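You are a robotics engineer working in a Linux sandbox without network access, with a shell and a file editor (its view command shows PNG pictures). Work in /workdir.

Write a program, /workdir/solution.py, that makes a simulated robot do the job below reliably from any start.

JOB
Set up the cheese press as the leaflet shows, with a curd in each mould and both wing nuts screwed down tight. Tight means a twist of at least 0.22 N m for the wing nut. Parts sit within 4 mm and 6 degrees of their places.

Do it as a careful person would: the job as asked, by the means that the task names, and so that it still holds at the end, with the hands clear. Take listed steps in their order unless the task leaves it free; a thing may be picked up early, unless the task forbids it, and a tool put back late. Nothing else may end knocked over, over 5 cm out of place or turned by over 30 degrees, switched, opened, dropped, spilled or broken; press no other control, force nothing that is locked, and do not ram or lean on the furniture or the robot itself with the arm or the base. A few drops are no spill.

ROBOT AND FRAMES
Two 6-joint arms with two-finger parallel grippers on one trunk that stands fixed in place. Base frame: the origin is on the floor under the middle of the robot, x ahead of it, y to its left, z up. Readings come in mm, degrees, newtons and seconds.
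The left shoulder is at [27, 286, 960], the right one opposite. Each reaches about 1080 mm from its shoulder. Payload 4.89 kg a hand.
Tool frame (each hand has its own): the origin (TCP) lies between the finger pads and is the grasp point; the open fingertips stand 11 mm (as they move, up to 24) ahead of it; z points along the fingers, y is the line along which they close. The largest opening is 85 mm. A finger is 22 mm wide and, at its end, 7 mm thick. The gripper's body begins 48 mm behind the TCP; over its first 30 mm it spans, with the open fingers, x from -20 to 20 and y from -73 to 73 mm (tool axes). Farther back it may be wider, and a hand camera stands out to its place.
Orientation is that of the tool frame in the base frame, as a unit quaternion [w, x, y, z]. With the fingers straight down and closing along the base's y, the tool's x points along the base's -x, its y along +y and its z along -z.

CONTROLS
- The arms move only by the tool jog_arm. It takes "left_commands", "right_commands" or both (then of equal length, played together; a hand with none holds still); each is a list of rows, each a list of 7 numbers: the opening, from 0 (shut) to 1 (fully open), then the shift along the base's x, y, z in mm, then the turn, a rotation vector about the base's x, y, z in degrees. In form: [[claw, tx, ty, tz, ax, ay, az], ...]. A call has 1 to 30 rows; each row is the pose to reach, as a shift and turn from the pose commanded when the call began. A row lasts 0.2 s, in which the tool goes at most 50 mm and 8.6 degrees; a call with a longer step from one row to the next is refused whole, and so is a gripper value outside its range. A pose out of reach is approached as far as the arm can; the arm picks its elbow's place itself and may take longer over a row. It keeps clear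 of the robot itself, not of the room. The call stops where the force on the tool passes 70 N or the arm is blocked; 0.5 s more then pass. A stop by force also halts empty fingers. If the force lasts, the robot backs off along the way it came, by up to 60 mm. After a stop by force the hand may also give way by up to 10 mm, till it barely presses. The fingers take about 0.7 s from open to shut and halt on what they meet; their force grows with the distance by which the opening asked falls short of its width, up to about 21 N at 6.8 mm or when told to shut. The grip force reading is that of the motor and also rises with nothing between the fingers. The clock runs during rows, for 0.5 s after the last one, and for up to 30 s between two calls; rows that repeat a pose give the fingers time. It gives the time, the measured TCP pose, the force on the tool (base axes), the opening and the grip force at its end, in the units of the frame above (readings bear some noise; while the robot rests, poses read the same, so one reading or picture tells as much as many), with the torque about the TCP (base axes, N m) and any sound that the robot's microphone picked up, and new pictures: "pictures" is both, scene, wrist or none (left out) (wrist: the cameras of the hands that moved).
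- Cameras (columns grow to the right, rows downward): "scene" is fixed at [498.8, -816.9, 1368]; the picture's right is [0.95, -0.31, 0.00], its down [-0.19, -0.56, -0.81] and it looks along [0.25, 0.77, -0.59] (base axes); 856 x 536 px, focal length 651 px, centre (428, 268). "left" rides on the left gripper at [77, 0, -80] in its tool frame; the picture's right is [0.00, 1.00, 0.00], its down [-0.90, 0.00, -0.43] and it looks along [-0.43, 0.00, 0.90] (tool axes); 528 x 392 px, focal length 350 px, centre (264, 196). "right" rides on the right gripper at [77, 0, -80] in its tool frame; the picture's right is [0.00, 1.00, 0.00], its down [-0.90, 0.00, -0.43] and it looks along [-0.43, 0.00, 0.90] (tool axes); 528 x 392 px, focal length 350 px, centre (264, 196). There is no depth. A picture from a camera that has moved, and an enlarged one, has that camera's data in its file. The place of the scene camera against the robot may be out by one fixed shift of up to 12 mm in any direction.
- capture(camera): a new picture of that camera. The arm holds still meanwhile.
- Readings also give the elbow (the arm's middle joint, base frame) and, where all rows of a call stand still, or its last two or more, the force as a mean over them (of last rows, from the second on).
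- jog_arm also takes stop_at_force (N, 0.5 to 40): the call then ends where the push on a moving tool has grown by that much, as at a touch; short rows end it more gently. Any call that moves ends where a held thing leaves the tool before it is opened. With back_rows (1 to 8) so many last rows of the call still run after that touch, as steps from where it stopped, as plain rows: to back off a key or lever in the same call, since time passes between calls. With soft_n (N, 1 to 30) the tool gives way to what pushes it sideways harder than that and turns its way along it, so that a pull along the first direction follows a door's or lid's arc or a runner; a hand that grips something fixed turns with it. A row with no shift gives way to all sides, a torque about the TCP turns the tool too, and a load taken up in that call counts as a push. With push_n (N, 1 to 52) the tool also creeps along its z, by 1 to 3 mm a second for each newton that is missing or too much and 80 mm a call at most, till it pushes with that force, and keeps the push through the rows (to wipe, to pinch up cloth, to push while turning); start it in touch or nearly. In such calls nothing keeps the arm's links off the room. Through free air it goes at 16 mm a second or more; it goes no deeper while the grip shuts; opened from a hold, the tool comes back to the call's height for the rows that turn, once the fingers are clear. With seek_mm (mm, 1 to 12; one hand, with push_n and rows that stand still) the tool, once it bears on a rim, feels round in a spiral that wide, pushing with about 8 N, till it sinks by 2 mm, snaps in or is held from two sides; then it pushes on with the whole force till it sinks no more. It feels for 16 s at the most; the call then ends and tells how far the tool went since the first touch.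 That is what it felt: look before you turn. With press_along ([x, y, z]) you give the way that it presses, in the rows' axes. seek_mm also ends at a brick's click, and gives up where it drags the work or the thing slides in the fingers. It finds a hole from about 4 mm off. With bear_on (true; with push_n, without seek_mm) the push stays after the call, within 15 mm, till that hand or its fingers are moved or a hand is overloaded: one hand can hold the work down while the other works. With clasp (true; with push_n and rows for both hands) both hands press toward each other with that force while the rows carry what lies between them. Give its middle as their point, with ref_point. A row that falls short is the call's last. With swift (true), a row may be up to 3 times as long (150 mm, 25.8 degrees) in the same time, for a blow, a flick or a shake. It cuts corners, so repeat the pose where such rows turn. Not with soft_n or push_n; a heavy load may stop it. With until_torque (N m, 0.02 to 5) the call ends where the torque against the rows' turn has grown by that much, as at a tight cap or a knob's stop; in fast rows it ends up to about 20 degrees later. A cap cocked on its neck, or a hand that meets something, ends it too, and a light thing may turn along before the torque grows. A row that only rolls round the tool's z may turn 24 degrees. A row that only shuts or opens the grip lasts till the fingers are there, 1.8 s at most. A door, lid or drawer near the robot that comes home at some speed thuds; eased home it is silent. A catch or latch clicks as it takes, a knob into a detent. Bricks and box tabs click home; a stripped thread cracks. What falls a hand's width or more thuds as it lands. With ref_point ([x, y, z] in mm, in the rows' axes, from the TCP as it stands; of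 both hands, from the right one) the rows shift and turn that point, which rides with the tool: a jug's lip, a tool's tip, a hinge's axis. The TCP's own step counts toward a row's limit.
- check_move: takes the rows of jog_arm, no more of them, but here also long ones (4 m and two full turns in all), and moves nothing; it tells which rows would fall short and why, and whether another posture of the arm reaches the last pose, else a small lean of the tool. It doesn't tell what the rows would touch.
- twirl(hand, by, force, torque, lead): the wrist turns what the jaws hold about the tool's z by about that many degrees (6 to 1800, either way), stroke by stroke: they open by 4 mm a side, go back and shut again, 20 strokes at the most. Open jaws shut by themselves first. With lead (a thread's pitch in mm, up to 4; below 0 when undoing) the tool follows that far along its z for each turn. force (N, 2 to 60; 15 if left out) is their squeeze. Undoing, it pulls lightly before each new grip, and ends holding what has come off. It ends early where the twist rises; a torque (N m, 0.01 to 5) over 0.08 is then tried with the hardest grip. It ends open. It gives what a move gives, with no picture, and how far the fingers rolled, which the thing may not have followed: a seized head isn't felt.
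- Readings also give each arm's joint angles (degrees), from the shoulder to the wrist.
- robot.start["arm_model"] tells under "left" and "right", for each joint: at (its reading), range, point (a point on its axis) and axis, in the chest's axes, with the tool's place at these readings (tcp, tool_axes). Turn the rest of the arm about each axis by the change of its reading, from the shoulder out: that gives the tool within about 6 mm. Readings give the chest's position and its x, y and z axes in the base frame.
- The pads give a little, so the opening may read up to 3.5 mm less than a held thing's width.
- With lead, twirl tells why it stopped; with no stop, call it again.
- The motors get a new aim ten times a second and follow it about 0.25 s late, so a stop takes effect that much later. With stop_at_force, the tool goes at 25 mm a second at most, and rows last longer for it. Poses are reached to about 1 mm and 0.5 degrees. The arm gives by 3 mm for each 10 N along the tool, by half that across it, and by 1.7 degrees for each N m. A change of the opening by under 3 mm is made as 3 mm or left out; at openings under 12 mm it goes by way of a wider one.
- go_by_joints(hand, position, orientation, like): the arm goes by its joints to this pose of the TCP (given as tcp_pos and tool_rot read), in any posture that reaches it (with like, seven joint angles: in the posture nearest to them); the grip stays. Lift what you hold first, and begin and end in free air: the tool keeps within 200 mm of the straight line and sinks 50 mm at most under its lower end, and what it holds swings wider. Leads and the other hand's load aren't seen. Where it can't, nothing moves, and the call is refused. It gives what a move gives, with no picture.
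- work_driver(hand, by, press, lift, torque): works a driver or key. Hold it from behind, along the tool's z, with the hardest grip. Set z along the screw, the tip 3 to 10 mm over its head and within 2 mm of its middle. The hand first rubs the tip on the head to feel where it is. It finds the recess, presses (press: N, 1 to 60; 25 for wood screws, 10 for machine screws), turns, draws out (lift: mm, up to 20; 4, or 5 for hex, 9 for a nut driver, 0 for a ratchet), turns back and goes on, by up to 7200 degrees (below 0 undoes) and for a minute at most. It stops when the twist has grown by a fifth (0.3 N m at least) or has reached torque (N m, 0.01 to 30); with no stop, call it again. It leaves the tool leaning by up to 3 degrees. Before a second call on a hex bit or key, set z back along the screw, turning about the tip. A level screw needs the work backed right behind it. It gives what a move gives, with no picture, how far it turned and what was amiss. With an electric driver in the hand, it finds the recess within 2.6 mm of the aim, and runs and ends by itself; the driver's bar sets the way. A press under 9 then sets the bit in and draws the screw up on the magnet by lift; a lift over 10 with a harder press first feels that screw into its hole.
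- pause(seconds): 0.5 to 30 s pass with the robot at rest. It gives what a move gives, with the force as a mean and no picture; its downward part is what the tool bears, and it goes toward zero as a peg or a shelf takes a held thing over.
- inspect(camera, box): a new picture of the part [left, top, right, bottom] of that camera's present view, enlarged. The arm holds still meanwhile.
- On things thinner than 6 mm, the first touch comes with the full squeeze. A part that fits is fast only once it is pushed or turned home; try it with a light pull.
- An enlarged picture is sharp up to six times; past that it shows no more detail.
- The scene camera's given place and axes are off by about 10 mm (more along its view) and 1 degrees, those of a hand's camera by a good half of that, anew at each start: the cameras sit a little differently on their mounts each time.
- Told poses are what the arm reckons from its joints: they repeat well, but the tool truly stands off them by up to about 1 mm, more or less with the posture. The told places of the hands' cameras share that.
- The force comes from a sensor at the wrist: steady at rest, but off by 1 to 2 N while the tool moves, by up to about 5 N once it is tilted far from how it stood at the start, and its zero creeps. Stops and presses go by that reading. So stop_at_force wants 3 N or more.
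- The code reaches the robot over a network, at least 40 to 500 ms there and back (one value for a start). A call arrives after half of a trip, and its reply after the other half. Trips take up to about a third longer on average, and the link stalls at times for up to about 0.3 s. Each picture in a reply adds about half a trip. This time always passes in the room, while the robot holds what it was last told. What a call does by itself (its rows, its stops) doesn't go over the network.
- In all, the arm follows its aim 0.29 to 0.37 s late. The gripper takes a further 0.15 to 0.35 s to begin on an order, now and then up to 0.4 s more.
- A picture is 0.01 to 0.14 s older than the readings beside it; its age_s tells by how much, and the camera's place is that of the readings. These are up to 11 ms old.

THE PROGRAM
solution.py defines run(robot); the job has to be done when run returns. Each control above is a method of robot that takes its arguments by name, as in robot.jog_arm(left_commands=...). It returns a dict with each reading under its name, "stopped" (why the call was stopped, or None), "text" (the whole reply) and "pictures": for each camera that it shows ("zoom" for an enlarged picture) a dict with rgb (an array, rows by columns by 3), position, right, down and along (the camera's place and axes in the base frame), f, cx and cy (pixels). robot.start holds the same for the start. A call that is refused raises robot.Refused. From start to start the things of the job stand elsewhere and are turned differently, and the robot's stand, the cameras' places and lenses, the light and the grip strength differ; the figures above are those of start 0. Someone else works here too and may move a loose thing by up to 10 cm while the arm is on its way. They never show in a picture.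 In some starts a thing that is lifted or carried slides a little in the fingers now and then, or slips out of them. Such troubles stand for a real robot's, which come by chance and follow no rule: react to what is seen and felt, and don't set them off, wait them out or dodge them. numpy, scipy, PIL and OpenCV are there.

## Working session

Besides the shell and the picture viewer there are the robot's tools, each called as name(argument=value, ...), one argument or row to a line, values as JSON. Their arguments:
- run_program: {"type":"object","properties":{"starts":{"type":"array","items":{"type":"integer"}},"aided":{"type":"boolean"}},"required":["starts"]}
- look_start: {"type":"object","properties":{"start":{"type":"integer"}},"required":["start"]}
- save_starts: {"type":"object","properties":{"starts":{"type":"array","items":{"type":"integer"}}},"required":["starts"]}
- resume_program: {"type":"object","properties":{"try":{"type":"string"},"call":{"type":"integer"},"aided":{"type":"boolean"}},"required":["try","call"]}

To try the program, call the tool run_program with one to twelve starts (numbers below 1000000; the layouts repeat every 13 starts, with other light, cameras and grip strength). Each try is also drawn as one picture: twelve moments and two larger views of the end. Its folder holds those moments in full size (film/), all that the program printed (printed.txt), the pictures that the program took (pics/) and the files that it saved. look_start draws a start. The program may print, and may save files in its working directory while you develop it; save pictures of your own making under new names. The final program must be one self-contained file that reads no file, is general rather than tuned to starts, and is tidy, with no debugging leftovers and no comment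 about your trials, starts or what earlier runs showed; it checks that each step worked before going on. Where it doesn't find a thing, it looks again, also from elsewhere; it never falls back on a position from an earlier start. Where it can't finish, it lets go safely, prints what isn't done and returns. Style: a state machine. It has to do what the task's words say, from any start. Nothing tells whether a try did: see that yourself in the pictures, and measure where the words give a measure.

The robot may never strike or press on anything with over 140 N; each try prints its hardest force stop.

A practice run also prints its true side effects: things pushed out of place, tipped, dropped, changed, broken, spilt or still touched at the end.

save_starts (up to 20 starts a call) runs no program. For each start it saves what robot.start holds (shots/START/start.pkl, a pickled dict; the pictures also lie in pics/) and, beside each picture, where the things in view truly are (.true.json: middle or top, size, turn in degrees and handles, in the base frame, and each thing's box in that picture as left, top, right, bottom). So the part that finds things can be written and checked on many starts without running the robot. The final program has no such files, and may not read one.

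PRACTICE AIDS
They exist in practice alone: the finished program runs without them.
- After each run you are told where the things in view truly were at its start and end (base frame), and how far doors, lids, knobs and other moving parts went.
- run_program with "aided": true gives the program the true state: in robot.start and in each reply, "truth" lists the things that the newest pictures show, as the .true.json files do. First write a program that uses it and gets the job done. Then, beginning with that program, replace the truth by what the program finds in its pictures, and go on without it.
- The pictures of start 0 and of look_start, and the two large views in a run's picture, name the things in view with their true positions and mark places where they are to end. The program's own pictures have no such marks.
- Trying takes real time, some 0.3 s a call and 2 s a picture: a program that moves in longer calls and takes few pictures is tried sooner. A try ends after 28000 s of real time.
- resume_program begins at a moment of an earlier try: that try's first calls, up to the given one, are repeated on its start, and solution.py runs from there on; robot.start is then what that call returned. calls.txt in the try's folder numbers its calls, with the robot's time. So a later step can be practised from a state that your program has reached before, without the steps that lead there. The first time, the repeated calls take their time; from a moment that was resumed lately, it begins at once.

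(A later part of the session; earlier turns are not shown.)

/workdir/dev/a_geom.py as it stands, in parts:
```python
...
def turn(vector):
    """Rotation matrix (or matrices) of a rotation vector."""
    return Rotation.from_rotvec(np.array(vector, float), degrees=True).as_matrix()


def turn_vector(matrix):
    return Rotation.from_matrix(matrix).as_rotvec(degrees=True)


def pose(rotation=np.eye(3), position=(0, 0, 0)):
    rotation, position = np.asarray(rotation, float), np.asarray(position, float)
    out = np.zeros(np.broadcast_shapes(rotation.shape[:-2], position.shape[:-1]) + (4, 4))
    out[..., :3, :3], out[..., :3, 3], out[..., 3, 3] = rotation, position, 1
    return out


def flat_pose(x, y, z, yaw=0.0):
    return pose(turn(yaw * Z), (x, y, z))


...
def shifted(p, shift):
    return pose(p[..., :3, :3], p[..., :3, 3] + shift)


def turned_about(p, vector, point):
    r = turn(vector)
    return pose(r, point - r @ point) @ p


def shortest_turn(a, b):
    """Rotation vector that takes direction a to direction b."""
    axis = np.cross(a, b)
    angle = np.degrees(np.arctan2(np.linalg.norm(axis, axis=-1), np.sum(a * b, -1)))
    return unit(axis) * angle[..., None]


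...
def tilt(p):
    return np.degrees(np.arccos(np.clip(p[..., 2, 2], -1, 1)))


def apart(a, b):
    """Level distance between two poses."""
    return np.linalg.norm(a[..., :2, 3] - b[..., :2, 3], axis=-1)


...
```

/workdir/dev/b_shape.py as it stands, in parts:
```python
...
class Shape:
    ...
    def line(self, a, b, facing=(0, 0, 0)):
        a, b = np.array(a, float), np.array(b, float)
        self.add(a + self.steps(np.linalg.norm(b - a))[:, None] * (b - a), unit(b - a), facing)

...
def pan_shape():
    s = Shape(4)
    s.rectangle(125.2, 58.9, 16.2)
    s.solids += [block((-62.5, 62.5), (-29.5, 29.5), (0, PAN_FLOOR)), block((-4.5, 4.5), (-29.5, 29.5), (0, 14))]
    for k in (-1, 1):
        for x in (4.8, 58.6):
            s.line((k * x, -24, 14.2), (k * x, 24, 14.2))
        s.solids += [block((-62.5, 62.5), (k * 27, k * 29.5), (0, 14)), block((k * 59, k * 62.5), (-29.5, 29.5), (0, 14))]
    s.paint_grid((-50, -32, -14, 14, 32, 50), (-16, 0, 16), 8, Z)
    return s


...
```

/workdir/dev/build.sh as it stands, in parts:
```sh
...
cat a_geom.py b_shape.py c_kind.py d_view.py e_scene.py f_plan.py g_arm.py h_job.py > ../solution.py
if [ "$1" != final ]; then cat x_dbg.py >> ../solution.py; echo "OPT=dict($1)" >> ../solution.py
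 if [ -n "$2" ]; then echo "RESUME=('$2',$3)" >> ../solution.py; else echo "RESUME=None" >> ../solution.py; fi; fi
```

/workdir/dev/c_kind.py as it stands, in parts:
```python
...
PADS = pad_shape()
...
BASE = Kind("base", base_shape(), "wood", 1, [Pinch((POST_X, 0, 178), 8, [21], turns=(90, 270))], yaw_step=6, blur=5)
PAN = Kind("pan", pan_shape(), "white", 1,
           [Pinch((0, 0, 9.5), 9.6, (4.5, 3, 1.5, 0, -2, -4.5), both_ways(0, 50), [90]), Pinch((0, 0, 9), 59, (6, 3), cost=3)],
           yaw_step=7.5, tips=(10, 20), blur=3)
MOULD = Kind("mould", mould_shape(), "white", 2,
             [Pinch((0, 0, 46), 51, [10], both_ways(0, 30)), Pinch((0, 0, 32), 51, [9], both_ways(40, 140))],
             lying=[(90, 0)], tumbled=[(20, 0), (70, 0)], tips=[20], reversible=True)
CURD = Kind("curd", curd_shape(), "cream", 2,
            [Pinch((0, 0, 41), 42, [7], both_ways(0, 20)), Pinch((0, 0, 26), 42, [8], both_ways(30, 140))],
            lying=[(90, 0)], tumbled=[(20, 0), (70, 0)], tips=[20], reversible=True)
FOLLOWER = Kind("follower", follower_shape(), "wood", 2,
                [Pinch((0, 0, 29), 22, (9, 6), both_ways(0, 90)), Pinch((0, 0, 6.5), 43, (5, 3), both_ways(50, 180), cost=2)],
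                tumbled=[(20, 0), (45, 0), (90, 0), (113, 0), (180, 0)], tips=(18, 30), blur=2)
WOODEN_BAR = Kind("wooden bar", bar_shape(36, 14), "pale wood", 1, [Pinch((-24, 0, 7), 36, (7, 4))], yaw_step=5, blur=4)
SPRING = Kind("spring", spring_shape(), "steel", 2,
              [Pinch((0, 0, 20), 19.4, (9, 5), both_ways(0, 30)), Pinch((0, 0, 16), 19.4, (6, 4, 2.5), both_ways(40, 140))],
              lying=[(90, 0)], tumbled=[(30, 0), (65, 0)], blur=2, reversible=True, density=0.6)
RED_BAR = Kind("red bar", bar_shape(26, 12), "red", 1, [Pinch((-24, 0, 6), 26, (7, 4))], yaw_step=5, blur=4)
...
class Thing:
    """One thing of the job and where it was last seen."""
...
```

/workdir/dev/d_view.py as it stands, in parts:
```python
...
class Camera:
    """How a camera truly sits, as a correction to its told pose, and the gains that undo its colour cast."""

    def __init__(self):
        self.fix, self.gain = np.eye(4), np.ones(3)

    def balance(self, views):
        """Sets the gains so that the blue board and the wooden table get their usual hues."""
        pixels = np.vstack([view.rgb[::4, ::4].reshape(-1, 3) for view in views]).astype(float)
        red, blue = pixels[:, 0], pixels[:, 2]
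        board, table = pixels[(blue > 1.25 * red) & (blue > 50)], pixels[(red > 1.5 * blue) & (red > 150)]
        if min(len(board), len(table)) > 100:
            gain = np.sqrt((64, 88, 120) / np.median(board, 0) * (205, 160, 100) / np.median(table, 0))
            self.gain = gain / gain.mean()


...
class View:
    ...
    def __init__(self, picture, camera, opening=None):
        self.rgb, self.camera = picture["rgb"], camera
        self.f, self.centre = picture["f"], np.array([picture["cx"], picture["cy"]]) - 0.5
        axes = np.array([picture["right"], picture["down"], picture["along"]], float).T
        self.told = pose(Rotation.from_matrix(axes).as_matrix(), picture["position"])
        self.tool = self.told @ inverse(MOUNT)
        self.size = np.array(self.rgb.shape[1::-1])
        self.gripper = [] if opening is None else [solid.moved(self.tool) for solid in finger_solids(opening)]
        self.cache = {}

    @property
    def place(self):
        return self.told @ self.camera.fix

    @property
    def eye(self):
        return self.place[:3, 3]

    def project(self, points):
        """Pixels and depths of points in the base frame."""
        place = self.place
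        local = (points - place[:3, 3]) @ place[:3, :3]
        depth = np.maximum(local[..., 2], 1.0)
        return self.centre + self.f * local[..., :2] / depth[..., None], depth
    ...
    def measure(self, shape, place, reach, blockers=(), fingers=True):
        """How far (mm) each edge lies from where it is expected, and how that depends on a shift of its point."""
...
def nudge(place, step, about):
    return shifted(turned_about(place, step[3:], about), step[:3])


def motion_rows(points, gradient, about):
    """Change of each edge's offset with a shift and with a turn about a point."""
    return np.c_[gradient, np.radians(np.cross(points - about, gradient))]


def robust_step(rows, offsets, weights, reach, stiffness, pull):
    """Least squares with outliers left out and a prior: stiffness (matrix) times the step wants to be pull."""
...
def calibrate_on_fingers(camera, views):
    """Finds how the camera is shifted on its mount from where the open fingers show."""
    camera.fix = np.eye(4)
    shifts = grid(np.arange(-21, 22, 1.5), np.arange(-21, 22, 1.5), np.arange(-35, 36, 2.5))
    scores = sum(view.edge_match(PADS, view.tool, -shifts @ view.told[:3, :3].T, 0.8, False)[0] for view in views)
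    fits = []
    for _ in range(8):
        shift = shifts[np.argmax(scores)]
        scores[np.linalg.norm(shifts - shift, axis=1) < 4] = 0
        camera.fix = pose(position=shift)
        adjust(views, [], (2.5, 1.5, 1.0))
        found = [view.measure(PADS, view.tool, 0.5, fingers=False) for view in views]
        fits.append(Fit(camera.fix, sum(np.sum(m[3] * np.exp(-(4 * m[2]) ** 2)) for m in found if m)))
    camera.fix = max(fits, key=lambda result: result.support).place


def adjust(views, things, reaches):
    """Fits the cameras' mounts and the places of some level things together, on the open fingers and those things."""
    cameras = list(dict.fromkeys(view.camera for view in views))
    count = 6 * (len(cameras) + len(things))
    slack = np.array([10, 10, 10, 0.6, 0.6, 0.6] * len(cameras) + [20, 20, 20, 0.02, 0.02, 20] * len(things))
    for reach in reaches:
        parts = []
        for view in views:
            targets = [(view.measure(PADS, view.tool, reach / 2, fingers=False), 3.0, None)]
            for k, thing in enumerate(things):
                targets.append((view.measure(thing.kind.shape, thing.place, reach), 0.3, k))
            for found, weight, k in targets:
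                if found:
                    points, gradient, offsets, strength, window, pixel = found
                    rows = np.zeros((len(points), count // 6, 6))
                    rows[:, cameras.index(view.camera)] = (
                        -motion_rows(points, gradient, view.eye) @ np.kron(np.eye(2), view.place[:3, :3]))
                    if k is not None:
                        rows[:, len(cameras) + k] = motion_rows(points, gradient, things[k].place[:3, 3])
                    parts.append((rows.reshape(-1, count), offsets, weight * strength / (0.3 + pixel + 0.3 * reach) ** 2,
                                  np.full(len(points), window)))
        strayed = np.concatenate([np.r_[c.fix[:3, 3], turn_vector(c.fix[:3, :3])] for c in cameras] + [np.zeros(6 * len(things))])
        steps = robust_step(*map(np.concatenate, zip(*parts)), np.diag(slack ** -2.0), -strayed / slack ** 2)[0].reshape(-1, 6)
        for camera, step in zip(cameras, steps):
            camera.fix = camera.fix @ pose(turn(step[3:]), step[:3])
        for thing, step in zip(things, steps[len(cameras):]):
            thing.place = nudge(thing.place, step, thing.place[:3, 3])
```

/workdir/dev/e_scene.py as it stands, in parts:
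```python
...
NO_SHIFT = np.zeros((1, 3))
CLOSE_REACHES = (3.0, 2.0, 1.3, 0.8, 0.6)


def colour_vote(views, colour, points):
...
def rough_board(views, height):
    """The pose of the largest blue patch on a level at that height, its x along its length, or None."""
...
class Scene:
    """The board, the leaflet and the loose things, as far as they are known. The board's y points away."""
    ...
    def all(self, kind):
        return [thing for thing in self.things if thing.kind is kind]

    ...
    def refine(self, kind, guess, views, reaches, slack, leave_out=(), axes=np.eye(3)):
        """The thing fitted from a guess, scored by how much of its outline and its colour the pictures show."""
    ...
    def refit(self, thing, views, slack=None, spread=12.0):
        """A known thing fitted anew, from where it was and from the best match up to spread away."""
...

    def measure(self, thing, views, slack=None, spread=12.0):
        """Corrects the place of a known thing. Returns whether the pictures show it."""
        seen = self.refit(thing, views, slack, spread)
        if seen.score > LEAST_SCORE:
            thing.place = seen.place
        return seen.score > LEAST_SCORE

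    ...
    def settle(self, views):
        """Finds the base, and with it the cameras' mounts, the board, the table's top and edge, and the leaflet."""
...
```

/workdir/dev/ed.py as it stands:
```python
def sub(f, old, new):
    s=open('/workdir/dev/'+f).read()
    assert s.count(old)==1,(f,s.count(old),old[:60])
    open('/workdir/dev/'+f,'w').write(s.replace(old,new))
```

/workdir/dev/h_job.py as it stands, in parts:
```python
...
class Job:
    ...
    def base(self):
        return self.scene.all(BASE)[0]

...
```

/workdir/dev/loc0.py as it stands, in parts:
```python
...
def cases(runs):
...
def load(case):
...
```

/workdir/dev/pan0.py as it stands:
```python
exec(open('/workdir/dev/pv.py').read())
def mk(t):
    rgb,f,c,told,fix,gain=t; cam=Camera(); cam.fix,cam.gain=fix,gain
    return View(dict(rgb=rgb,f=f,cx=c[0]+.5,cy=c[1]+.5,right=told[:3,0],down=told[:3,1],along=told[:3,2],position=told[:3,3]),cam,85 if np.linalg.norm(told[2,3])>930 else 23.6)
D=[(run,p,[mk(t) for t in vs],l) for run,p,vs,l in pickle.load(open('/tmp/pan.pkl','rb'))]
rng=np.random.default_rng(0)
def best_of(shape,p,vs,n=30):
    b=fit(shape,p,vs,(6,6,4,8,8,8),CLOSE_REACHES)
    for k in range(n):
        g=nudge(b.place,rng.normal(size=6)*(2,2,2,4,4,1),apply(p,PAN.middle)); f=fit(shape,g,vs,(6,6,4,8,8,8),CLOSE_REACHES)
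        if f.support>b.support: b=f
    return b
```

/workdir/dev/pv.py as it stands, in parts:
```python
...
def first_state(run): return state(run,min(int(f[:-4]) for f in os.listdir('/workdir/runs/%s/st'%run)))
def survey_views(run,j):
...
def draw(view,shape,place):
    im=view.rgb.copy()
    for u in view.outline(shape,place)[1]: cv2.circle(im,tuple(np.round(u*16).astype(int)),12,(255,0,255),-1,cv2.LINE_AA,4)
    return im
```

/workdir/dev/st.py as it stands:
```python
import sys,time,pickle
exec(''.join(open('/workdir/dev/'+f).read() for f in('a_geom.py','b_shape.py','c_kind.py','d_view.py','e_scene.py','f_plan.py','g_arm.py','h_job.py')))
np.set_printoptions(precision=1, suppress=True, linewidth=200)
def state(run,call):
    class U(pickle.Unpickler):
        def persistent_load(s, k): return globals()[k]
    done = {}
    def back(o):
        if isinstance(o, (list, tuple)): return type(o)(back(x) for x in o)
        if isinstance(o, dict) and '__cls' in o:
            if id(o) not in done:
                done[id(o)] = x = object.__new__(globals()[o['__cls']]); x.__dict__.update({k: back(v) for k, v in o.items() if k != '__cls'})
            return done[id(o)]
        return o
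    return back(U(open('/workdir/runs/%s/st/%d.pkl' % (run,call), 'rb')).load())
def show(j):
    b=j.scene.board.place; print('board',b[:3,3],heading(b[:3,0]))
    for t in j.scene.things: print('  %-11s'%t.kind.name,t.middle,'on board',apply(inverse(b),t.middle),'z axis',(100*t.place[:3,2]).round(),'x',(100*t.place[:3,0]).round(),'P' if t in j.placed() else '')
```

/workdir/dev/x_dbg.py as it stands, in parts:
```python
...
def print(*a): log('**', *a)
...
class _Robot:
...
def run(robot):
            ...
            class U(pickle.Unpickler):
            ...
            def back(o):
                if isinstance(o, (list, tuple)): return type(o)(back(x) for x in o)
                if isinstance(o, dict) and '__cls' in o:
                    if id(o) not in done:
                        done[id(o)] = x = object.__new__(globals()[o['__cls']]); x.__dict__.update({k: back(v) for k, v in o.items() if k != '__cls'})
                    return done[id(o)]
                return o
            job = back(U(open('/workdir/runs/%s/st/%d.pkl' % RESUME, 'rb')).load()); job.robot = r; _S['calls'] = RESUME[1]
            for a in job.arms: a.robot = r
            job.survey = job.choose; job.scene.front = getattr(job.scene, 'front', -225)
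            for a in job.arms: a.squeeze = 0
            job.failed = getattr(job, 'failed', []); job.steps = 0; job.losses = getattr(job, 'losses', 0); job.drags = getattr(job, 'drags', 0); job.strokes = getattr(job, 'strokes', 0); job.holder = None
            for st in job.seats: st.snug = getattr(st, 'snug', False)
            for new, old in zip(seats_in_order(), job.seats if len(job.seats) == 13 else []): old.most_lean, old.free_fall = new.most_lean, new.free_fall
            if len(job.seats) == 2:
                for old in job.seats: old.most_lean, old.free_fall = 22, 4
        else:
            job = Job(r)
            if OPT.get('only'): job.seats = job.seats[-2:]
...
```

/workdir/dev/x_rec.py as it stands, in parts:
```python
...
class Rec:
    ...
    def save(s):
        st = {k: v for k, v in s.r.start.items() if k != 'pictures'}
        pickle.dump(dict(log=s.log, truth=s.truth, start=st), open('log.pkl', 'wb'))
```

```bash
cd /workdir; cat > /tmp/f.py <<'E'
exec(open('/workdir/dev/pv.py').read())
for run in ('026_start29','024_start18','026_start30'):
    j=first_state(run); views=survey_views(run,j); f0={v:v.f for v in views}
    for a in j.arms:
        own=[v for v in views if v.camera is a.camera]; fix0=a.camera.fix.copy()
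        for s in (0.98,0.99,1.0,1.01,1.02):
            a.camera.fix=fix0.copy()
            for v in own: v.f=f0[v]*s; v.cache.pop('free',None)
            things=[Thing(t.kind,t.place.copy()) for t in j.scene.things if tilt(t.place)<1 and t.kind in(BASE,MOULD,CURD,RED_BAR,WOODEN_BAR,FOLLOWER)]
            adjust(own,things,(3,2,2,1.5,1,1))
            sup=lambda m: np.sum(m[3]*np.exp(-(m[2]/0.6)**2)) if m else 0
            S=sum(sup(v.measure(t.kind.shape,t.place,1.0)) for v in own for t in things); P=sum(np.sum(m[3]*np.exp(-(4*m[2])**2)) for m in [v.measure(PADS,v.tool,0.5,fingers=False) for v in own] if m)
            print(run,a.side,'f %.1f'%f0[own[0]],s,'things %.0f pads %.0f'%(S,P),'z %.1f'%np.median([t.place[2,3]-9*t.kind.bar for t in things]),a.camera.fix[:3,3],(turn_vector(a.camera.fix[:3,:3])*10).round())
        for v in own: v.f=f0[v]
E
OMP_NUM_THREADS=1 python3 /tmp/f.py
```

```text
026_start29 left f 350.5 0.98 things 3520 pads 915 z 743.0 [ -3.4   2.7 -11.3] [-3. -4. -2.]
026_start29 left f 350.5 0.99 things 3601 pads 952 z 740.3 [ -3.3   3.1 -12.6] [-1. -4. -2.]
026_start29 left f 350.5 1.0 things 3298 pads 967 z 737.7 [ -3.3   3.4 -13.8] [ 1. -4. -2.]
026_start29 left f 350.5 1.01 things 3029 pads 964 z 735.3 [ -3.4   3.6 -15. ] [ 2. -4. -2.]
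026_start29 left f 350.5 1.02 things 2742 pads 935 z 732.5 [ -3.3   4.2 -16.4] [ 4. -4. -2.]
026_start29 right f 350.5 0.98 things 3349 pads 902 z 747.1 [3.6 0.3 7.4] [0. 1. 5.]
026_start29 right f 350.5 0.99 things 3688 pads 939 z 745.0 [3.7 0.8 6.1] [3. 1. 5.]
026_start29 right f 350.5 1.0 things 3995 pads 955 z 742.1 [3.7 1.  5.2] [4. 1. 5.]
026_start29 right f 350.5 1.01 things 3674 pads 911 z 739.2 [3.7 1.3 4. ] [5. 1. 5.]
026_start29 right f 350.5 1.02 things 3227 pads 897 z 736.1 [3.7 1.6 2.9] [6. 1. 5.]
024_start18 left f 350.5 0.98 things 3974 pads 901 z 745.7 [-3.6 -4.1  5.5] [-10.   6.   4.]
024_start18 left f 350.5 0.99 things 4561 pads 919 z 743.4 [-3.5 -3.7  4.1] [-8.  5.  4.]
024_start18 left f 350.5 1.0 things 4828 pads 954 z 740.6 [-3.5 -3.4  3. ] [-6.  5.  4.]
024_start18 left f 350.5 1.01 things 4475 pads 924 z 738.2 [-3.5 -3.2  1.9] [-5.  5.  4.]
024_start18 left f 350.5 1.02 things 3961 pads 907 z 735.8 [-3.5 -2.7  0.6] [-3.  5.  4.]
024_start18 right f 350.5 0.98 things 3429 pads 975 z 747.0 [-3.7  3.1 -0. ] [-1. -1.  6.]
024_start18 right f 350.5 0.99 things 3868 pads 1004 z 744.9 [-3.7  3.6 -1.4] [ 1. -1.  6.]
024_start18 right f 350.5 1.0 things 4149 pads 1019 z 741.9 [-3.8  3.8 -2.5] [ 2. -1.  6.]
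024_start18 right f 350.5 1.01 things 3880 pads 990 z 739.3 [-3.8  4.  -3.6] [ 3. -0.  6.]
024_start18 right f 350.5 1.02 things 3538 pads 969 z 737.5 [-3.8  4.3 -4.9] [ 4. -1.  6.]
026_start30 left f 350.5 0.98 things 3819 pads 874 z 747.5 [-4.7 -4.  -1.3] [-4.  2.  4.]
026_start30 left f 350.5 0.99 things 4358 pads 887 z 744.8 [-4.7 -3.5 -2.7] [-2.  1.  3.]
026_start30 left f 350.5 1.0 things 4740 pads 932 z 742.2 [-4.7 -3.2 -3.9] [-0.  1.  3.]
026_start30 left f 350.5 1.01 things 4536 pads 918 z 739.7 [-4.7 -2.9 -5. ] [1. 1. 3.]
026_start30 left f 350.5 1.02 things 4030 pads 892 z 737.4 [-4.8 -2.5 -6.4] [3. 1. 3.]
026_start30 right f 350.5 0.98 things 3052 pads 832 z 746.3 [ 0.9 -4.8  2.2] [-6. -1. -2.]
026_start30 right f 350.5 0.99 things 3286 pads 858 z 745.8 [ 1.  -4.3  0.8] [-4. -1. -2.]
026_start30 right f 350.5 1.0 things 3489 pads 888 z 742.7 [ 1.  -4.1 -0.3] [-3. -1. -2.]
026_start30 right f 350.5 1.01 things 3340 pads 881 z 740.3 [ 1.  -3.9 -1.3] [-2. -1. -1.]
026_start30 right f 350.5 1.02 things 2977 pads 858 z 737.7 [ 1.  -3.5 -2.7] [-0. -1. -1.]
```

```bash
cd /workdir/dev; cat > /tmp/e.py <<'E'
import sys; sys.path.insert(0,'/workdir/dev')
from ed import sub
sub('d_view.py','''    """How a camera truly sits, as a correction to its told pose, and the gains that undo its colour cast."""

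    def __init__(self):
        self.fix, self.gain = np.eye(4), np.ones(3)''','''    """Corrections to a camera's told pose and focal length (per cent), and the gains that undo its colour cast."""

    def __init__(self):
        self.fix, self.stretch, self.gain = np.eye(4), 0.0, np.ones(3)''')
sub('d_view.py','''        self.f, self.centre = picture["f"], np.array([picture["cx"], picture["cy"]]) - 0.5''','''        self.told_f, self.centre = picture["f"], np.array([picture["cx"], picture["cy"]]) - 0.5''')
sub('d_view.py','''    @property
    def eye(self):''','''    @property
    def f(self):
        return self.told_f * (1 + self.camera.stretch / 100)

    @property
    def eye(self):''')
sub('d_view.py','''    camera.fix = np.eye(4)
    shifts''','''    camera.fix, camera.stretch = np.eye(4), 0.0
    shifts''')
s=open('/workdir/dev/d_view.py').read()
s=s[:s.index('def adjust(')]+'''def adjust(views, things, reaches):
    """Fits the cameras and the places of some level things together, on the open fingers and those things."""
    cameras = list(dict.fromkeys(view.camera for view in views))
    slack = np.array([[10, 10, 10, 0.6, 0.6, 0.6, 0.7 if things else 0.001]] * len(cameras)
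                     + [[20, 20, 20, 0.02, 0.02, 20, 1]] * len(things))
    for reach in reaches:
        parts = []
        for view in views:
            axes, camera = view.place[:3, :3], cameras.index(view.camera)
            targets = [(view.measure(PADS, view.tool, reach / 2, fingers=False), 3.0, None)]
            targets += [(view.measure(thing.kind.shape, thing.place, reach), 0.3, k) for k, thing in enumerate(things)]
            for found, weight, k in targets:
                if found:
                    points, gradient, offsets, strength, window, pixel = found
                    rows = np.zeros((len(points), *slack.shape))
                    rows[:, camera, :6] = -motion_rows(points, gradient, view.eye) @ np.kron(np.eye(2), axes)
                    rows[:, camera, 6] = -(gradient @ axes[:, 2]) * ((points - view.eye) @ axes[:, 2]) / 100
                    if k is not None:
                        rows[:, len(cameras) + k, :6] = motion_rows(points, gradient, things[k].place[:3, 3])
                    weights = weight * strength / (0.3 + pixel + 0.3 * reach) ** 2
                    parts.append((rows.reshape(len(points), -1), offsets, weights, np.full(len(points), window)))
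        strayed = np.zeros(slack.shape)
        strayed[:len(cameras)] = [(*c.fix[:3, 3], *turn_vector(c.fix[:3, :3]), c.stretch) for c in cameras]
        stiffness = np.diag(slack.ravel() ** -2.0)
        steps = robust_step(*map(np.concatenate, zip(*parts)), stiffness, -stiffness @ strayed.ravel())[0]
        steps = steps.reshape(slack.shape)
        for camera, step in zip(cameras, steps):
            camera.fix, camera.stretch = camera.fix @ pose(turn(step[3:6]), step[:3]), camera.stretch + step[6]
        for thing, step in zip(things, steps[len(cameras):]):
            thing.place = nudge(thing.place, step[:6], thing.place[:3, 3])
'''
open('/workdir/dev/d_view.py','w').write(s)
sub('st.py',"    return back(U(open(","    Camera.stretch=0.0\n    return back(U(open(")
sub('x_dbg.py',"            for a in job.arms: a.squeeze = 0","            for a in job.arms: a.squeeze = 0; a.camera.stretch = getattr(a.camera, 'stretch', 0.0)")
E
python3 /tmp/e.py; cat > /tmp/cal.py <<'E'
exec(open('/workdir/dev/pv.py').read())
from multiprocessing import Pool
def one(run):
    j=first_state(run)
    views=survey_views(run,j); oz=j.base.place[2,3]
    for a in j.arms: calibrate_on_fingers(a.camera,[v for v in views if v.camera is a.camera])
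    sc=Scene(rough_board(views,742.)); ok=sc.settle(views); b=sc.all(BASE)[0]
    out='%s old z %.1f | base only z %.1f st %.2f %.2f'%(run,oz,b.place[2,3],*[a.camera.stretch for a in j.arms])
    things=[b]+[t for t in j.scene.things if tilt(t.place)<1 and t.kind in(MOULD,CURD,RED_BAR,WOODEN_BAR,FOLLOWER)]
    adjust(views,things,(3,2,1.5,1,1))
    Z=[t.place[2,3]-9*t.kind.bar for t in things if t.place[2,3]>736]
    return out+' | all z %.1f med %.1f sd %.1f st %.2f %.2f'%(b.place[2,3],np.median(Z),np.std(Z),*[a.camera.stretch for a in j.arms])
runs=[os.path.basename(d) for d in sorted(glob.glob('/workdir/runs/02[46]_*'))]
with Pool(2) as p:
    for r in p.imap(one,runs): print(r)
E
time OMP_NUM_THREADS=1 python3 /tmp/cal.py
```

```text
024_start14 old z 741.5 | base only z 741.8 st -0.12 -0.11 | all z 741.5 med 741.9 sd 0.3 st -0.06 -0.05
024_start15 old z 741.4 | base only z 741.6 st -0.01 -0.18 | all z 741.8 med 742.1 sd 0.2 st -0.09 -0.15
024_start16 old z 742.0 | base only z 741.6 st 0.29 0.09 | all z 741.7 med 742.1 sd 0.2 st 0.23 0.13
024_start17 old z 741.7 | base only z 741.1 st 0.31 0.14 | all z 741.6 med 741.7 sd 0.6 st 0.19 -0.02
024_start18 old z 739.9 | base only z 740.2 st -0.20 0.02 | all z 740.2 med 740.9 sd 0.3 st -0.05 -0.10
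024_start19 old z 741.2 | base only z 741.1 st -0.23 0.14 | all z 741.0 med 741.4 sd 0.5 st -0.04 0.06
024_start20 old z 741.7 | base only z 742.0 st -0.26 -0.04 | all z 741.9 med 742.3 sd 0.3 st -0.14 0.07
024_start21 old z 741.2 | base only z 741.2 st -0.01 0.04 | all z 741.0 med 741.6 sd 0.3 st -0.02 0.15
024_start22 old z 741.5 | base only z 741.5 st 0.09 -0.14 | all z 741.5 med 741.8 sd 0.5 st 0.10 -0.06
024_start23 old z 741.8 | base only z 741.9 st 0.16 -0.27 | all z 741.7 med 742.0 sd 0.2 st 0.15 -0.15
024_start24 old z 741.6 | base only z 741.6 st 0.02 -0.03 | all z 741.5 med 741.8 sd 0.2 st 0.06 0.02
024_start25 old z 742.4 | base only z 742.2 st 0.24 -0.07 | all z 742.2 med 742.3 sd 0.5 st 0.07 0.18
026_start26 old z 741.7 | base only z 741.6 st 0.13 -0.08 | all z 742.0 med 742.3 sd 0.2 st 0.06 0.02
026_start27 old z 742.5 | base only z 742.4 st 0.07 0.03 | all z 742.6 med 742.6 sd 0.4 st 0.01 0.08
026_start28 old z 742.2 | base only z 742.0 st 0.13 -0.02 | all z 742.3 med 742.5 sd 0.1 st 0.07 -0.06
026_start29 old z 739.6 | base only z 741.1 st -1.11 0.20 | all z 741.4 med 741.6 sd 0.2 st -1.32 0.16
026_start30 old z 741.9 | base only z 741.5 st 0.17 0.18 | all z 741.5 med 741.7 sd 0.4 st 0.13 0.24
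026_start31 old z 742.1 | base only z 742.2 st 0.04 -0.17 | all z 742.1 med 742.4 sd 0.2 st 0.05 -0.05
026_start32 old z 741.6 | base only z 741.7 st 0.16 -0.22 | all z 741.7 med 742.2 sd 0.3 st 0.08 -0.11
026_start33 old z 741.1 | base only z 741.5 st -0.11 -0.23 | all z 741.5 med 741.7 sd 0.2 st -0.04 -0.28
026_start34 old z 741.5 | base only z 741.6 st -0.10 0.04 | all z 741.7 med 742.7 sd 0.4 st -0.09 0.05
026_start36 old z 741.8 | base only z 742.2 st 0.10 -0.34 | all z 742.2 med 742.7 sd 0.2 st 0.02 -0.24
026_start37 old z 742.3 | base only z 742.4 st 0.63 -0.14 | all z 742.8 med 743.0 sd 0.3 st 0.45 -0.05
real	1m29.260s
user	2m49.159s
sys	0m1.154s
```

```bash
cd /workdir/dev; cat > /tmp/e.py <<'E'
import sys; sys.path.insert(0,'/workdir/dev')
from ed import sub
sub('b_shape.py','''            s.line((k * x, -24, 14.2), (k * x, 24, 14.2))
''','''            s.line((k * x, -24, 14.2), (k * x, 24, 14.2))
        for y in (-26.7, 26.7):
            s.line((k * 7, y, 14.2), (k * 56, y, 14.2))
''')
sub('a_geom.py','''def apart(a, b):''','''def levelled(p, point):
    """The pose turned about a point until its z is upright."""
    return turned_about(p, shortest_turn(p[:3, 2], Z), point)


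def apart(a, b):''')
sub('e_scene.py','''CLOSE_REACHES = (3.0, 2.0, 1.3, 0.8, 0.6)
''','''CLOSE_REACHES = (3.0, 2.0, 1.3, 0.8, 0.6)
JOGS = np.random.default_rng(0).normal(size=(30, 6))
''')
sub('e_scene.py','''    def measure(self, thing, views, slack=None, spread=12.0):''','''    def pin_down(self, thing, views):
        """A known thing fitted freely to pictures from several sides. Its edges may be mistaken for each other, so
        the fit is begun anew from poses all round it. The thing is taken to stand level where that fits as well."""
        kind, slack = thing.kind, (6, 6, 3, 6, 6, 8)
        best = self.refit(thing, views, slack)
        for jog in JOGS * np.repeat([2, np.degrees(4 / max(kind.radius, 20))], 3):
            other = self.refine(kind, nudge(best.place, jog, best.middle), views, CLOSE_REACHES, slack, [thing])
            best = other if other.score > 1.02 * best.score else best
        if tilt(best.place) < 10:
            level = self.refine(kind, levelled(best.place, best.middle), views, CLOSE_REACHES, (6, 6, 3, 0.1, 0.1, 8), [thing])
            best = level if level.score > 0.95 * best.score else best
        return best

    def measure(self, thing, views, slack=None, spread=12.0):''')
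E
python3 /tmp/e.py; cat > /tmp/l2.py <<'E'
exec(open('/workdir/dev/loc0.py').read())
from multiprocessing import Pool
C=[c for c in cases([os.path.basename(d) for d in sorted(glob.glob('/workdir/runs/02[46]_*'))]) if len(c[2])==2 and c[6]>0.35]
def one(c):
    try: j,th,views=load(c)
    except Exception as e: return None
    a=j.scene.refit(th,views); t0=time.time(); b=j.scene.pin_down(th,views)
    return c[0][-7:],c[1],th.kind.name,a.score,np.linalg.norm(a.middle-c[4]),tilt(a.place)-c[5],b.score,np.linalg.norm(b.middle-c[4]),tilt(b.place)-c[5],time.time()-t0,c[5]
print(len(C))
with Pool(2) as p: R=[r for r in p.map(one,C) if r]
for k in sorted({r[2] for r in R}):
    A=np.array([r[3:] for r in R if r[2]==k]); print(k,len(A),'old score %.2f err %.1f/%.1f tilt %.1f'%(A[:,0].mean(),A[:,1].mean(),np.percentile(A[:,1],90),np.abs(A[:,2]).mean()),'new %.2f err %.1f/%.1f tilt %.1f'%(A[:,3].mean(),A[:,4].mean(),np.percentile(A[:,4],90),np.abs(A[:,5]).mean()),'t %.1f'%A[:,6].mean())
for r in R:
    if max(r[4],r[7])>2.8 or max(abs(r[5]),abs(r[8]))>5: print('%s %d %s old %.2f %.1f %.1f new %.2f %.1f %.1f %.1fs true tilt %d'%r)
E
time OMP_NUM_THREADS=1 python3 /tmp/l2.py
```

```text
162
curd 7 old score 0.69 err 1.1/1.3 tilt 0.6 new 0.69 err 1.1/1.3 tilt 0.6 t 0.5
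follower 12 old score 0.76 err 0.8/1.2 tilt 0.6 new 0.76 err 0.8/1.2 tilt 0.5 t 0.5
mould 9 old score 0.78 err 0.9/1.4 tilt 0.3 new 0.79 err 0.9/1.4 tilt 0.3 t 0.5
pan 10 old score 0.81 err 1.9/5.1 tilt 0.6 new 0.80 err 1.8/5.1 tilt 0.5 t 0.7
spring 17 old score 0.59 err 1.7/2.3 tilt 2.2 new 0.63 err 2.1/3.7 tilt 3.6 t 0.4
wing nut 107 old score 0.76 err 1.2/1.7 tilt 0.6 new 0.77 err 1.2/1.7 tilt 0.4 t 0.5
start15 53 pan old 0.66 5.4 1.8 new 0.66 5.4 1.8 0.7s true tilt 9
start19 351 wing nut old 0.48 3.3 -13.1 new 0.74 1.4 -0.4 0.5s true tilt 104
start26 345 spring old 0.61 1.8 6.4 new 0.61 1.8 6.2 0.4s true tilt 90
start26 396 spring old 0.39 5.1 1.2 new 0.56 3.6 -25.4 0.4s true tilt 90
start26 423 spring old 0.56 1.3 3.3 new 0.63 3.9 4.1 0.4s true tilt 90
start26 439 spring old 0.47 2.0 1.5 new 0.60 5.6 3.8 0.4s true tilt 90
start26 456 spring old 0.62 0.5 -4.4 new 0.70 3.0 -2.9 0.4s true tilt 90
start26 490 spring old 0.51 2.8 0.5 new 0.63 1.8 3.3 0.4s true tilt 90
start28 53 pan old 0.66 5.1 1.7 new 0.66 5.1 1.7 0.7s true tilt 9
start31 269 wing nut old 0.50 8.7 -0.7 new 0.51 8.8 -0.7 0.5s true tilt 90
start32 306 wing nut old 0.53 3.1 -9.5 new 0.77 1.0 -0.2 0.5s true tilt 104
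start33 562 wing nut old 0.47 1.4 -0.1 new 0.52 5.0 0.7 0.6s true tilt 120
start36 260 wing nut old 0.51 7.4 -1.0 new 0.65 9.7 -0.4 0.5s true tilt 90
start36 296 wing nut old 0.37 8.4 -0.8 new 0.43 9.0 -0.2 0.5s true tilt 90
start36 401 wing nut old 0.38 6.4 -1.0 new 0.45 6.6 -1.2 0.5s true tilt 120
real	1m4.496s
user	2m4.268s
sys	0m2.387s
```

```bash
cd /workdir; cat > /tmp/l3.py <<'E'
exec(open('/workdir/dev/loc0.py').read())
ims=[]
for run,call in (('026_start28',53),('026_start31',269),('026_start36',260)):
    c=[c for c in cases([run]) if c[1]==call][0]; j,th,views=load(c); b=j.scene.pin_down(th,views)
    print(run,c[6],b.score,b.middle-c[4],[v.camera is j.arms[0].camera for v in views],b.middle)
    for v in views: ims.append(cv2.resize(draw(v,th.kind.shape,b.place),(750,500)))
Image.fromarray(np.vstack([np.hstack(ims[k:k+2]) for k in (0,2,4)])).save('/tmp/m.png')
E
OMP_NUM_THREADS=1 python3 /tmp/l3.py
```

```text
026_start28 0.68 0.6582509373159664 [-4.4  2.3  1.4] [True, True] [946.6 323.3 750.4]
026_start31 0.82 0.5081006237557969 [7.6 3.8 2.5] [False, True] [ 748.6 -219.2  753.5]
026_start36 0.69 0.6522553867528751 [-0.5 -4.5  8.6] [False, True] [ 724.5 -211.5  759.6]
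```

View /tmp/m.png

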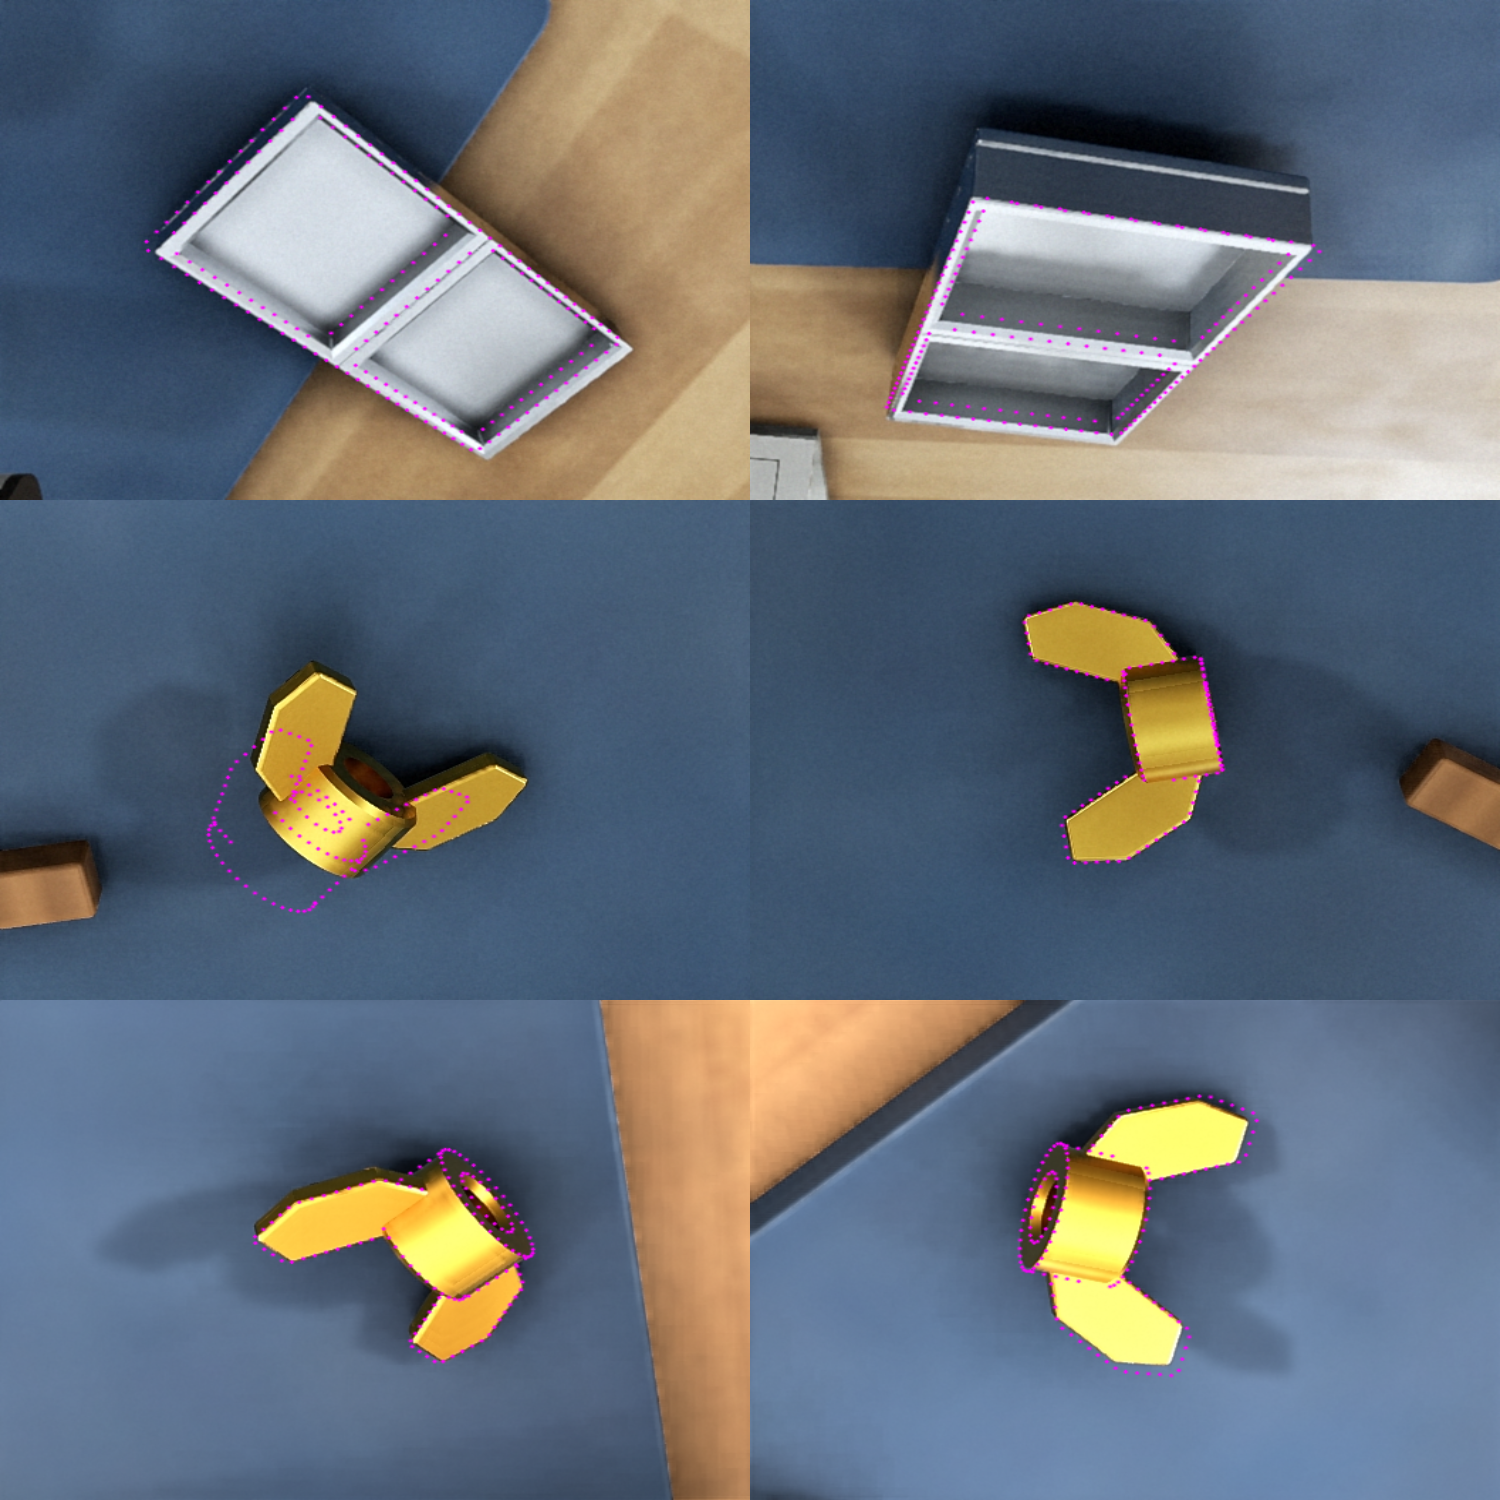

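```bash
cd /workdir; cat > /tmp/l3.py <<'E'
exec(open('/workdir/dev/loc0.py').read())
J=np.random.default_rng(0).normal(size=(60, 6))
for run,call in (('026_start28',53),('024_start15',53)):
    c=[c for c in cases([run]) if c[1]==call][0]; j,th,views=load(c)
    for name,JOGS in (('30',J[:30]),('60',J),('30x2',2*J[:30]),('40 ramp',J[:40]*np.linspace(2,0.7,40)[:,None]),('60 ramp',J*np.linspace(2,0.7,60)[:,None])):
        b=j.scene.pin_down(th,views); print(run,name,'%.2f'%b.score,b.middle-c[4],tilt(b.place).round(1))
    g=shifted(b.place,c[4]-b.middle); t=j.scene.refine(PAN,g,views,CLOSE_REACHES,(6,6,3,6,6,8),[th]); print('truth',t.score,t.middle-c[4],tilt(t.place))
E
OMP_NUM_THREADS=1 python3 /tmp/l3.py
```

```text
026_start28 30 0.66 [-4.4  2.3  1.4] 10.7
026_start28 60 0.79 [-0.2  1.4  1. ] 9.3
026_start28 30x2 0.66 [-4.4  2.3  1.4] 10.7
026_start28 40 ramp 0.66 [-4.4  2.3  1.4] 10.7
026_start28 60 ramp 0.80 [-0.2  1.4  1. ] 9.3
truth 0.7944805901424257 [-0.2  1.4  0.9] 9.259984379393664
024_start15 30 0.66 [-5.2  1.6 -0. ] 10.8
024_start15 60 0.81 [-0.9  0.5 -1. ] 9.0
024_start15 30x2 0.66 [-5.2  1.6 -0. ] 10.8
024_start15 40 ramp 0.66 [-5.2  1.6 -0. ] 10.8
024_start15 60 ramp 0.81 [-0.9  0.5 -1. ] 9.0
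truth 0.8098278037047848 [-0.9  0.5 -1.1] 9.023496850894277
```

```bash
cd /workdir/dev; cat > /tmp/e.py <<'E'
import sys; sys.path.insert(0,'/workdir/dev')
from ed import sub
sub('e_scene.py','''JOGS = np.random.default_rng(0).normal(size=(30, 6))
''','''JOGS = np.vstack([size * np.eye(6) for size in (2, -2, 1, -1)] + [np.random.default_rng(0).normal(size=(36, 6))])
''')
sub('e_scene.py','''        for jog in JOGS * np.repeat([2, np.degrees(4 / max(kind.radius, 20))], 3):
            other = self.refine(kind, nudge(best.place, jog, best.middle), views, CLOSE_REACHES, slack, [thing])
''','''        for jog in JOGS * np.repeat([2.2, np.degrees(4 / kind.radius)], 3) if kind is not SPRING else ():
            other = self.refine(kind, best.place @ nudge(np.eye(4), jog, kind.middle), views, CLOSE_REACHES, slack, [thing])
''')
sub('e_scene.py','''the fit is begun anew from poses all round it. The thing is taken to stand level where that fits as well."""''','''the fit is begun anew from poses all round it, but not that of a spring, which would jump from coil to coil.
        The thing is taken to stand level where that fits as well."""''')
E
python3 /tmp/e.py; time OMP_NUM_THREADS=1 python3 /tmp/l2.py; ls -la /tmp/pan.pkl; cat > /tmp/p.py <<'E'
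exec(open('/workdir/dev/pan0.py').read())
for run,p,vs,l in D:
    if len(vs)<2: continue
    sc=Scene(flat_pose(800,0,730)); th=Thing(PAN,p); b=sc.pin_down(th,vs)
    print(run[-7:],len(vs),'%.2f'%b.score,b.middle-th.middle,'tilt %.1f'%tilt(b.place),'|',l[l.index('pan'):][:120] if isinstance(l,str) else l)
E
OMP_NUM_THREADS=1 python3 /tmp/p.py
```

```text
162
curd 7 old score 0.69 err 1.1/1.3 tilt 0.6 new 0.69 err 1.1/1.3 tilt 0.6 t 0.9
follower 12 old score 0.76 err 0.8/1.2 tilt 0.6 new 0.76 err 0.8/1.2 tilt 0.6 t 1.0
mould 9 old score 0.78 err 0.9/1.4 tilt 0.3 new 0.79 err 0.9/1.4 tilt 0.3 t 1.0
pan 10 old score 0.81 err 1.9/5.1 tilt 0.6 new 0.83 err 1.1/1.6 tilt 0.1 t 1.3
spring 17 old score 0.59 err 1.7/2.3 tilt 2.2 new 0.59 err 1.7/2.4 tilt 2.2 t 0.0
wing nut 107 old score 0.76 err 1.2/1.7 tilt 0.6 new 0.77 err 1.2/1.7 tilt 0.4 t 1.0
start15 53 pan old 0.66 5.4 1.8 new 0.81 1.5 0.0 1.3s true tilt 9
start19 351 wing nut old 0.48 3.3 -13.1 new 0.73 1.4 -0.2 0.9s true tilt 104
start26 345 spring old 0.61 1.8 6.4 new 0.61 1.8 6.2 0.0s true tilt 90
start26 396 spring old 0.39 5.1 1.2 new 0.39 5.1 1.5 0.0s true tilt 90
start26 456 spring old 0.62 0.5 -4.4 new 0.64 0.5 -5.3 0.0s true tilt 90
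start26 490 spring old 0.51 2.8 0.5 new 0.51 2.8 0.5 0.0s true tilt 90
start28 53 pan old 0.66 5.1 1.7 new 0.80 1.7 0.3 1.4s true tilt 9
start31 269 wing nut old 0.50 8.7 -0.7 new 0.49 8.9 -0.8 0.9s true tilt 90
start32 306 wing nut old 0.53 3.1 -9.5 new 0.76 1.0 -0.1 0.9s true tilt 104
start33 562 wing nut old 0.47 1.4 -0.1 new 0.53 5.1 -0.1 1.0s true tilt 120
start36 260 wing nut old 0.51 7.4 -1.0 new 0.66 9.7 -0.7 0.9s true tilt 90
start36 296 wing nut old 0.37 8.4 -0.8 new 0.43 9.1 0.2 0.9s true tilt 90
start36 401 wing nut old 0.38 6.4 -1.0 new 0.46 8.0 -0.8 0.9s true tilt 120
-rw-r--r-- 1 agent agent 32311136 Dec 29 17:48 /tmp/pan.pkl
real	1m39.159s
user	3m5.344s
sys	0m2.524s
Traceback (most recent call last):
  File "/tmp/p.py", line 5, in <module>
    print(run[-7:],len(vs),'%.2f'%b.score,b.middle-th.middle,'tilt %.1f'%tilt(b.place),'|',l[l.index('pan'):][:120] if isinstance(l,str) else l)
                                                                                             ~~~~~~~^^^^^^^
ValueError: substring not found
```

```bash
cd /workdir/dev; sed -i "s/l\[l.index('pan'):\]\[:120\] if isinstance(l,str) else l/str(l)[:130]/" /tmp/p.py; OMP_NUM_THREADS=1 python3 /tmp/p.py
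```

```text
start14 2 0.86 [-0.3  0.5  1. ] tilt 0.0 | t 0.0 z -0.2 ERR [ 0.2 -0.6 -0.6] tilt 0
start15 6 0.84 [ 4.2 -0.9 -0.4] tilt 9.1 | t 9.2 z -1.3 ERR [-1.   0.6 -0.9] tilt 9
start17 3 0.78 [-0.3  2.1  2.3] tilt 0.0 | t 0.0 z -0.6 ERR [ 0.3 -0.4 -0.8] tilt 0
start18 2 0.87 [-0.7  0.   1.1] tilt 0.0 | lt 0.0 z 0.2 ERR [-0.5  0.3 -1.8] tilt 0
start19 3 0.73 [-0.  -0.3  0.7] tilt 20.5 | 20.0 z -1.3 ERR [ 0.6  1.  -0.6] tilt 20
start22 2 0.82 [-0.2  1.2  1.4] tilt 0.0 | t 0.0 z -0.4 ERR [ 0.1 -0.3 -0.8] tilt 0
start24 2 0.88 [ 0.  -0.4 -0.2] tilt 0.0 | t 0.0 z -0.2 ERR [-0.  -0.1 -0.5] tilt 0
start25 2 0.82 [ 0.4  0.6 -0.7] tilt 0.0 | t 0.0 z -0.9 ERR [ 0.6 -1.  -0.4] tilt 0
start26 2 0.81 [ 0.9  0.6 -0.8] tilt 0.0 | lt 0.0 z 0.4 ERR [-0.5 -0.1  0.2] tilt 0
start27 2 0.78 [-0.2  0.4  0.2] tilt 0.0 | t 0.0 z -0.3 ERR [ 0.2 -0.8  0.3] tilt 0
start28 6 0.85 [ 4.1 -0.9  0.1] tilt 9.2 | tilt 9.0 z -0.3 ERR [0.  1.3 0.8] tilt 9
start29 2 0.74 [ 0.8 -1.2 -0.3] tilt 0.0 | t 0.0 z -0.2 ERR [ 0.5 -1.2 -2.4] tilt 0
start30 3 0.86 [0.1 1.6 1.3] tilt 0.0 | t 0.0 z -0.4 ERR [ 0.5 -0.3 -0.4] tilt 0
start31 2 0.89 [ 0.7  0.3 -0.5] tilt 0.0 | t 0.0 z -0.6 ERR [-0.1 -0.6 -0.4] tilt 0
start32 3 0.76 [ 0.3 -0.4 -0.2] tilt 20.1 | 20.2 z -1.4 ERR [ 0.4 -0.5 -0.2] tilt 20
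start33 4 0.82 [5.  0.4 0.8] tilt 0.0 |  0.0 z -11.8 ERR [-0.3  0.1 -0.6] tilt 0
start34 3 0.82 [ 2.6 -0.8  1.4] tilt 0.0 | t 7.1 z -0.5 ERR [-2.7  1.2 -1. ] tilt 0
start36 3 0.87 [ 0.3  0.5 -0.6] tilt 8.9 | t 8.9 z -2.3 ERR [ 0.2 -0.8 -0.5] tilt 9
```

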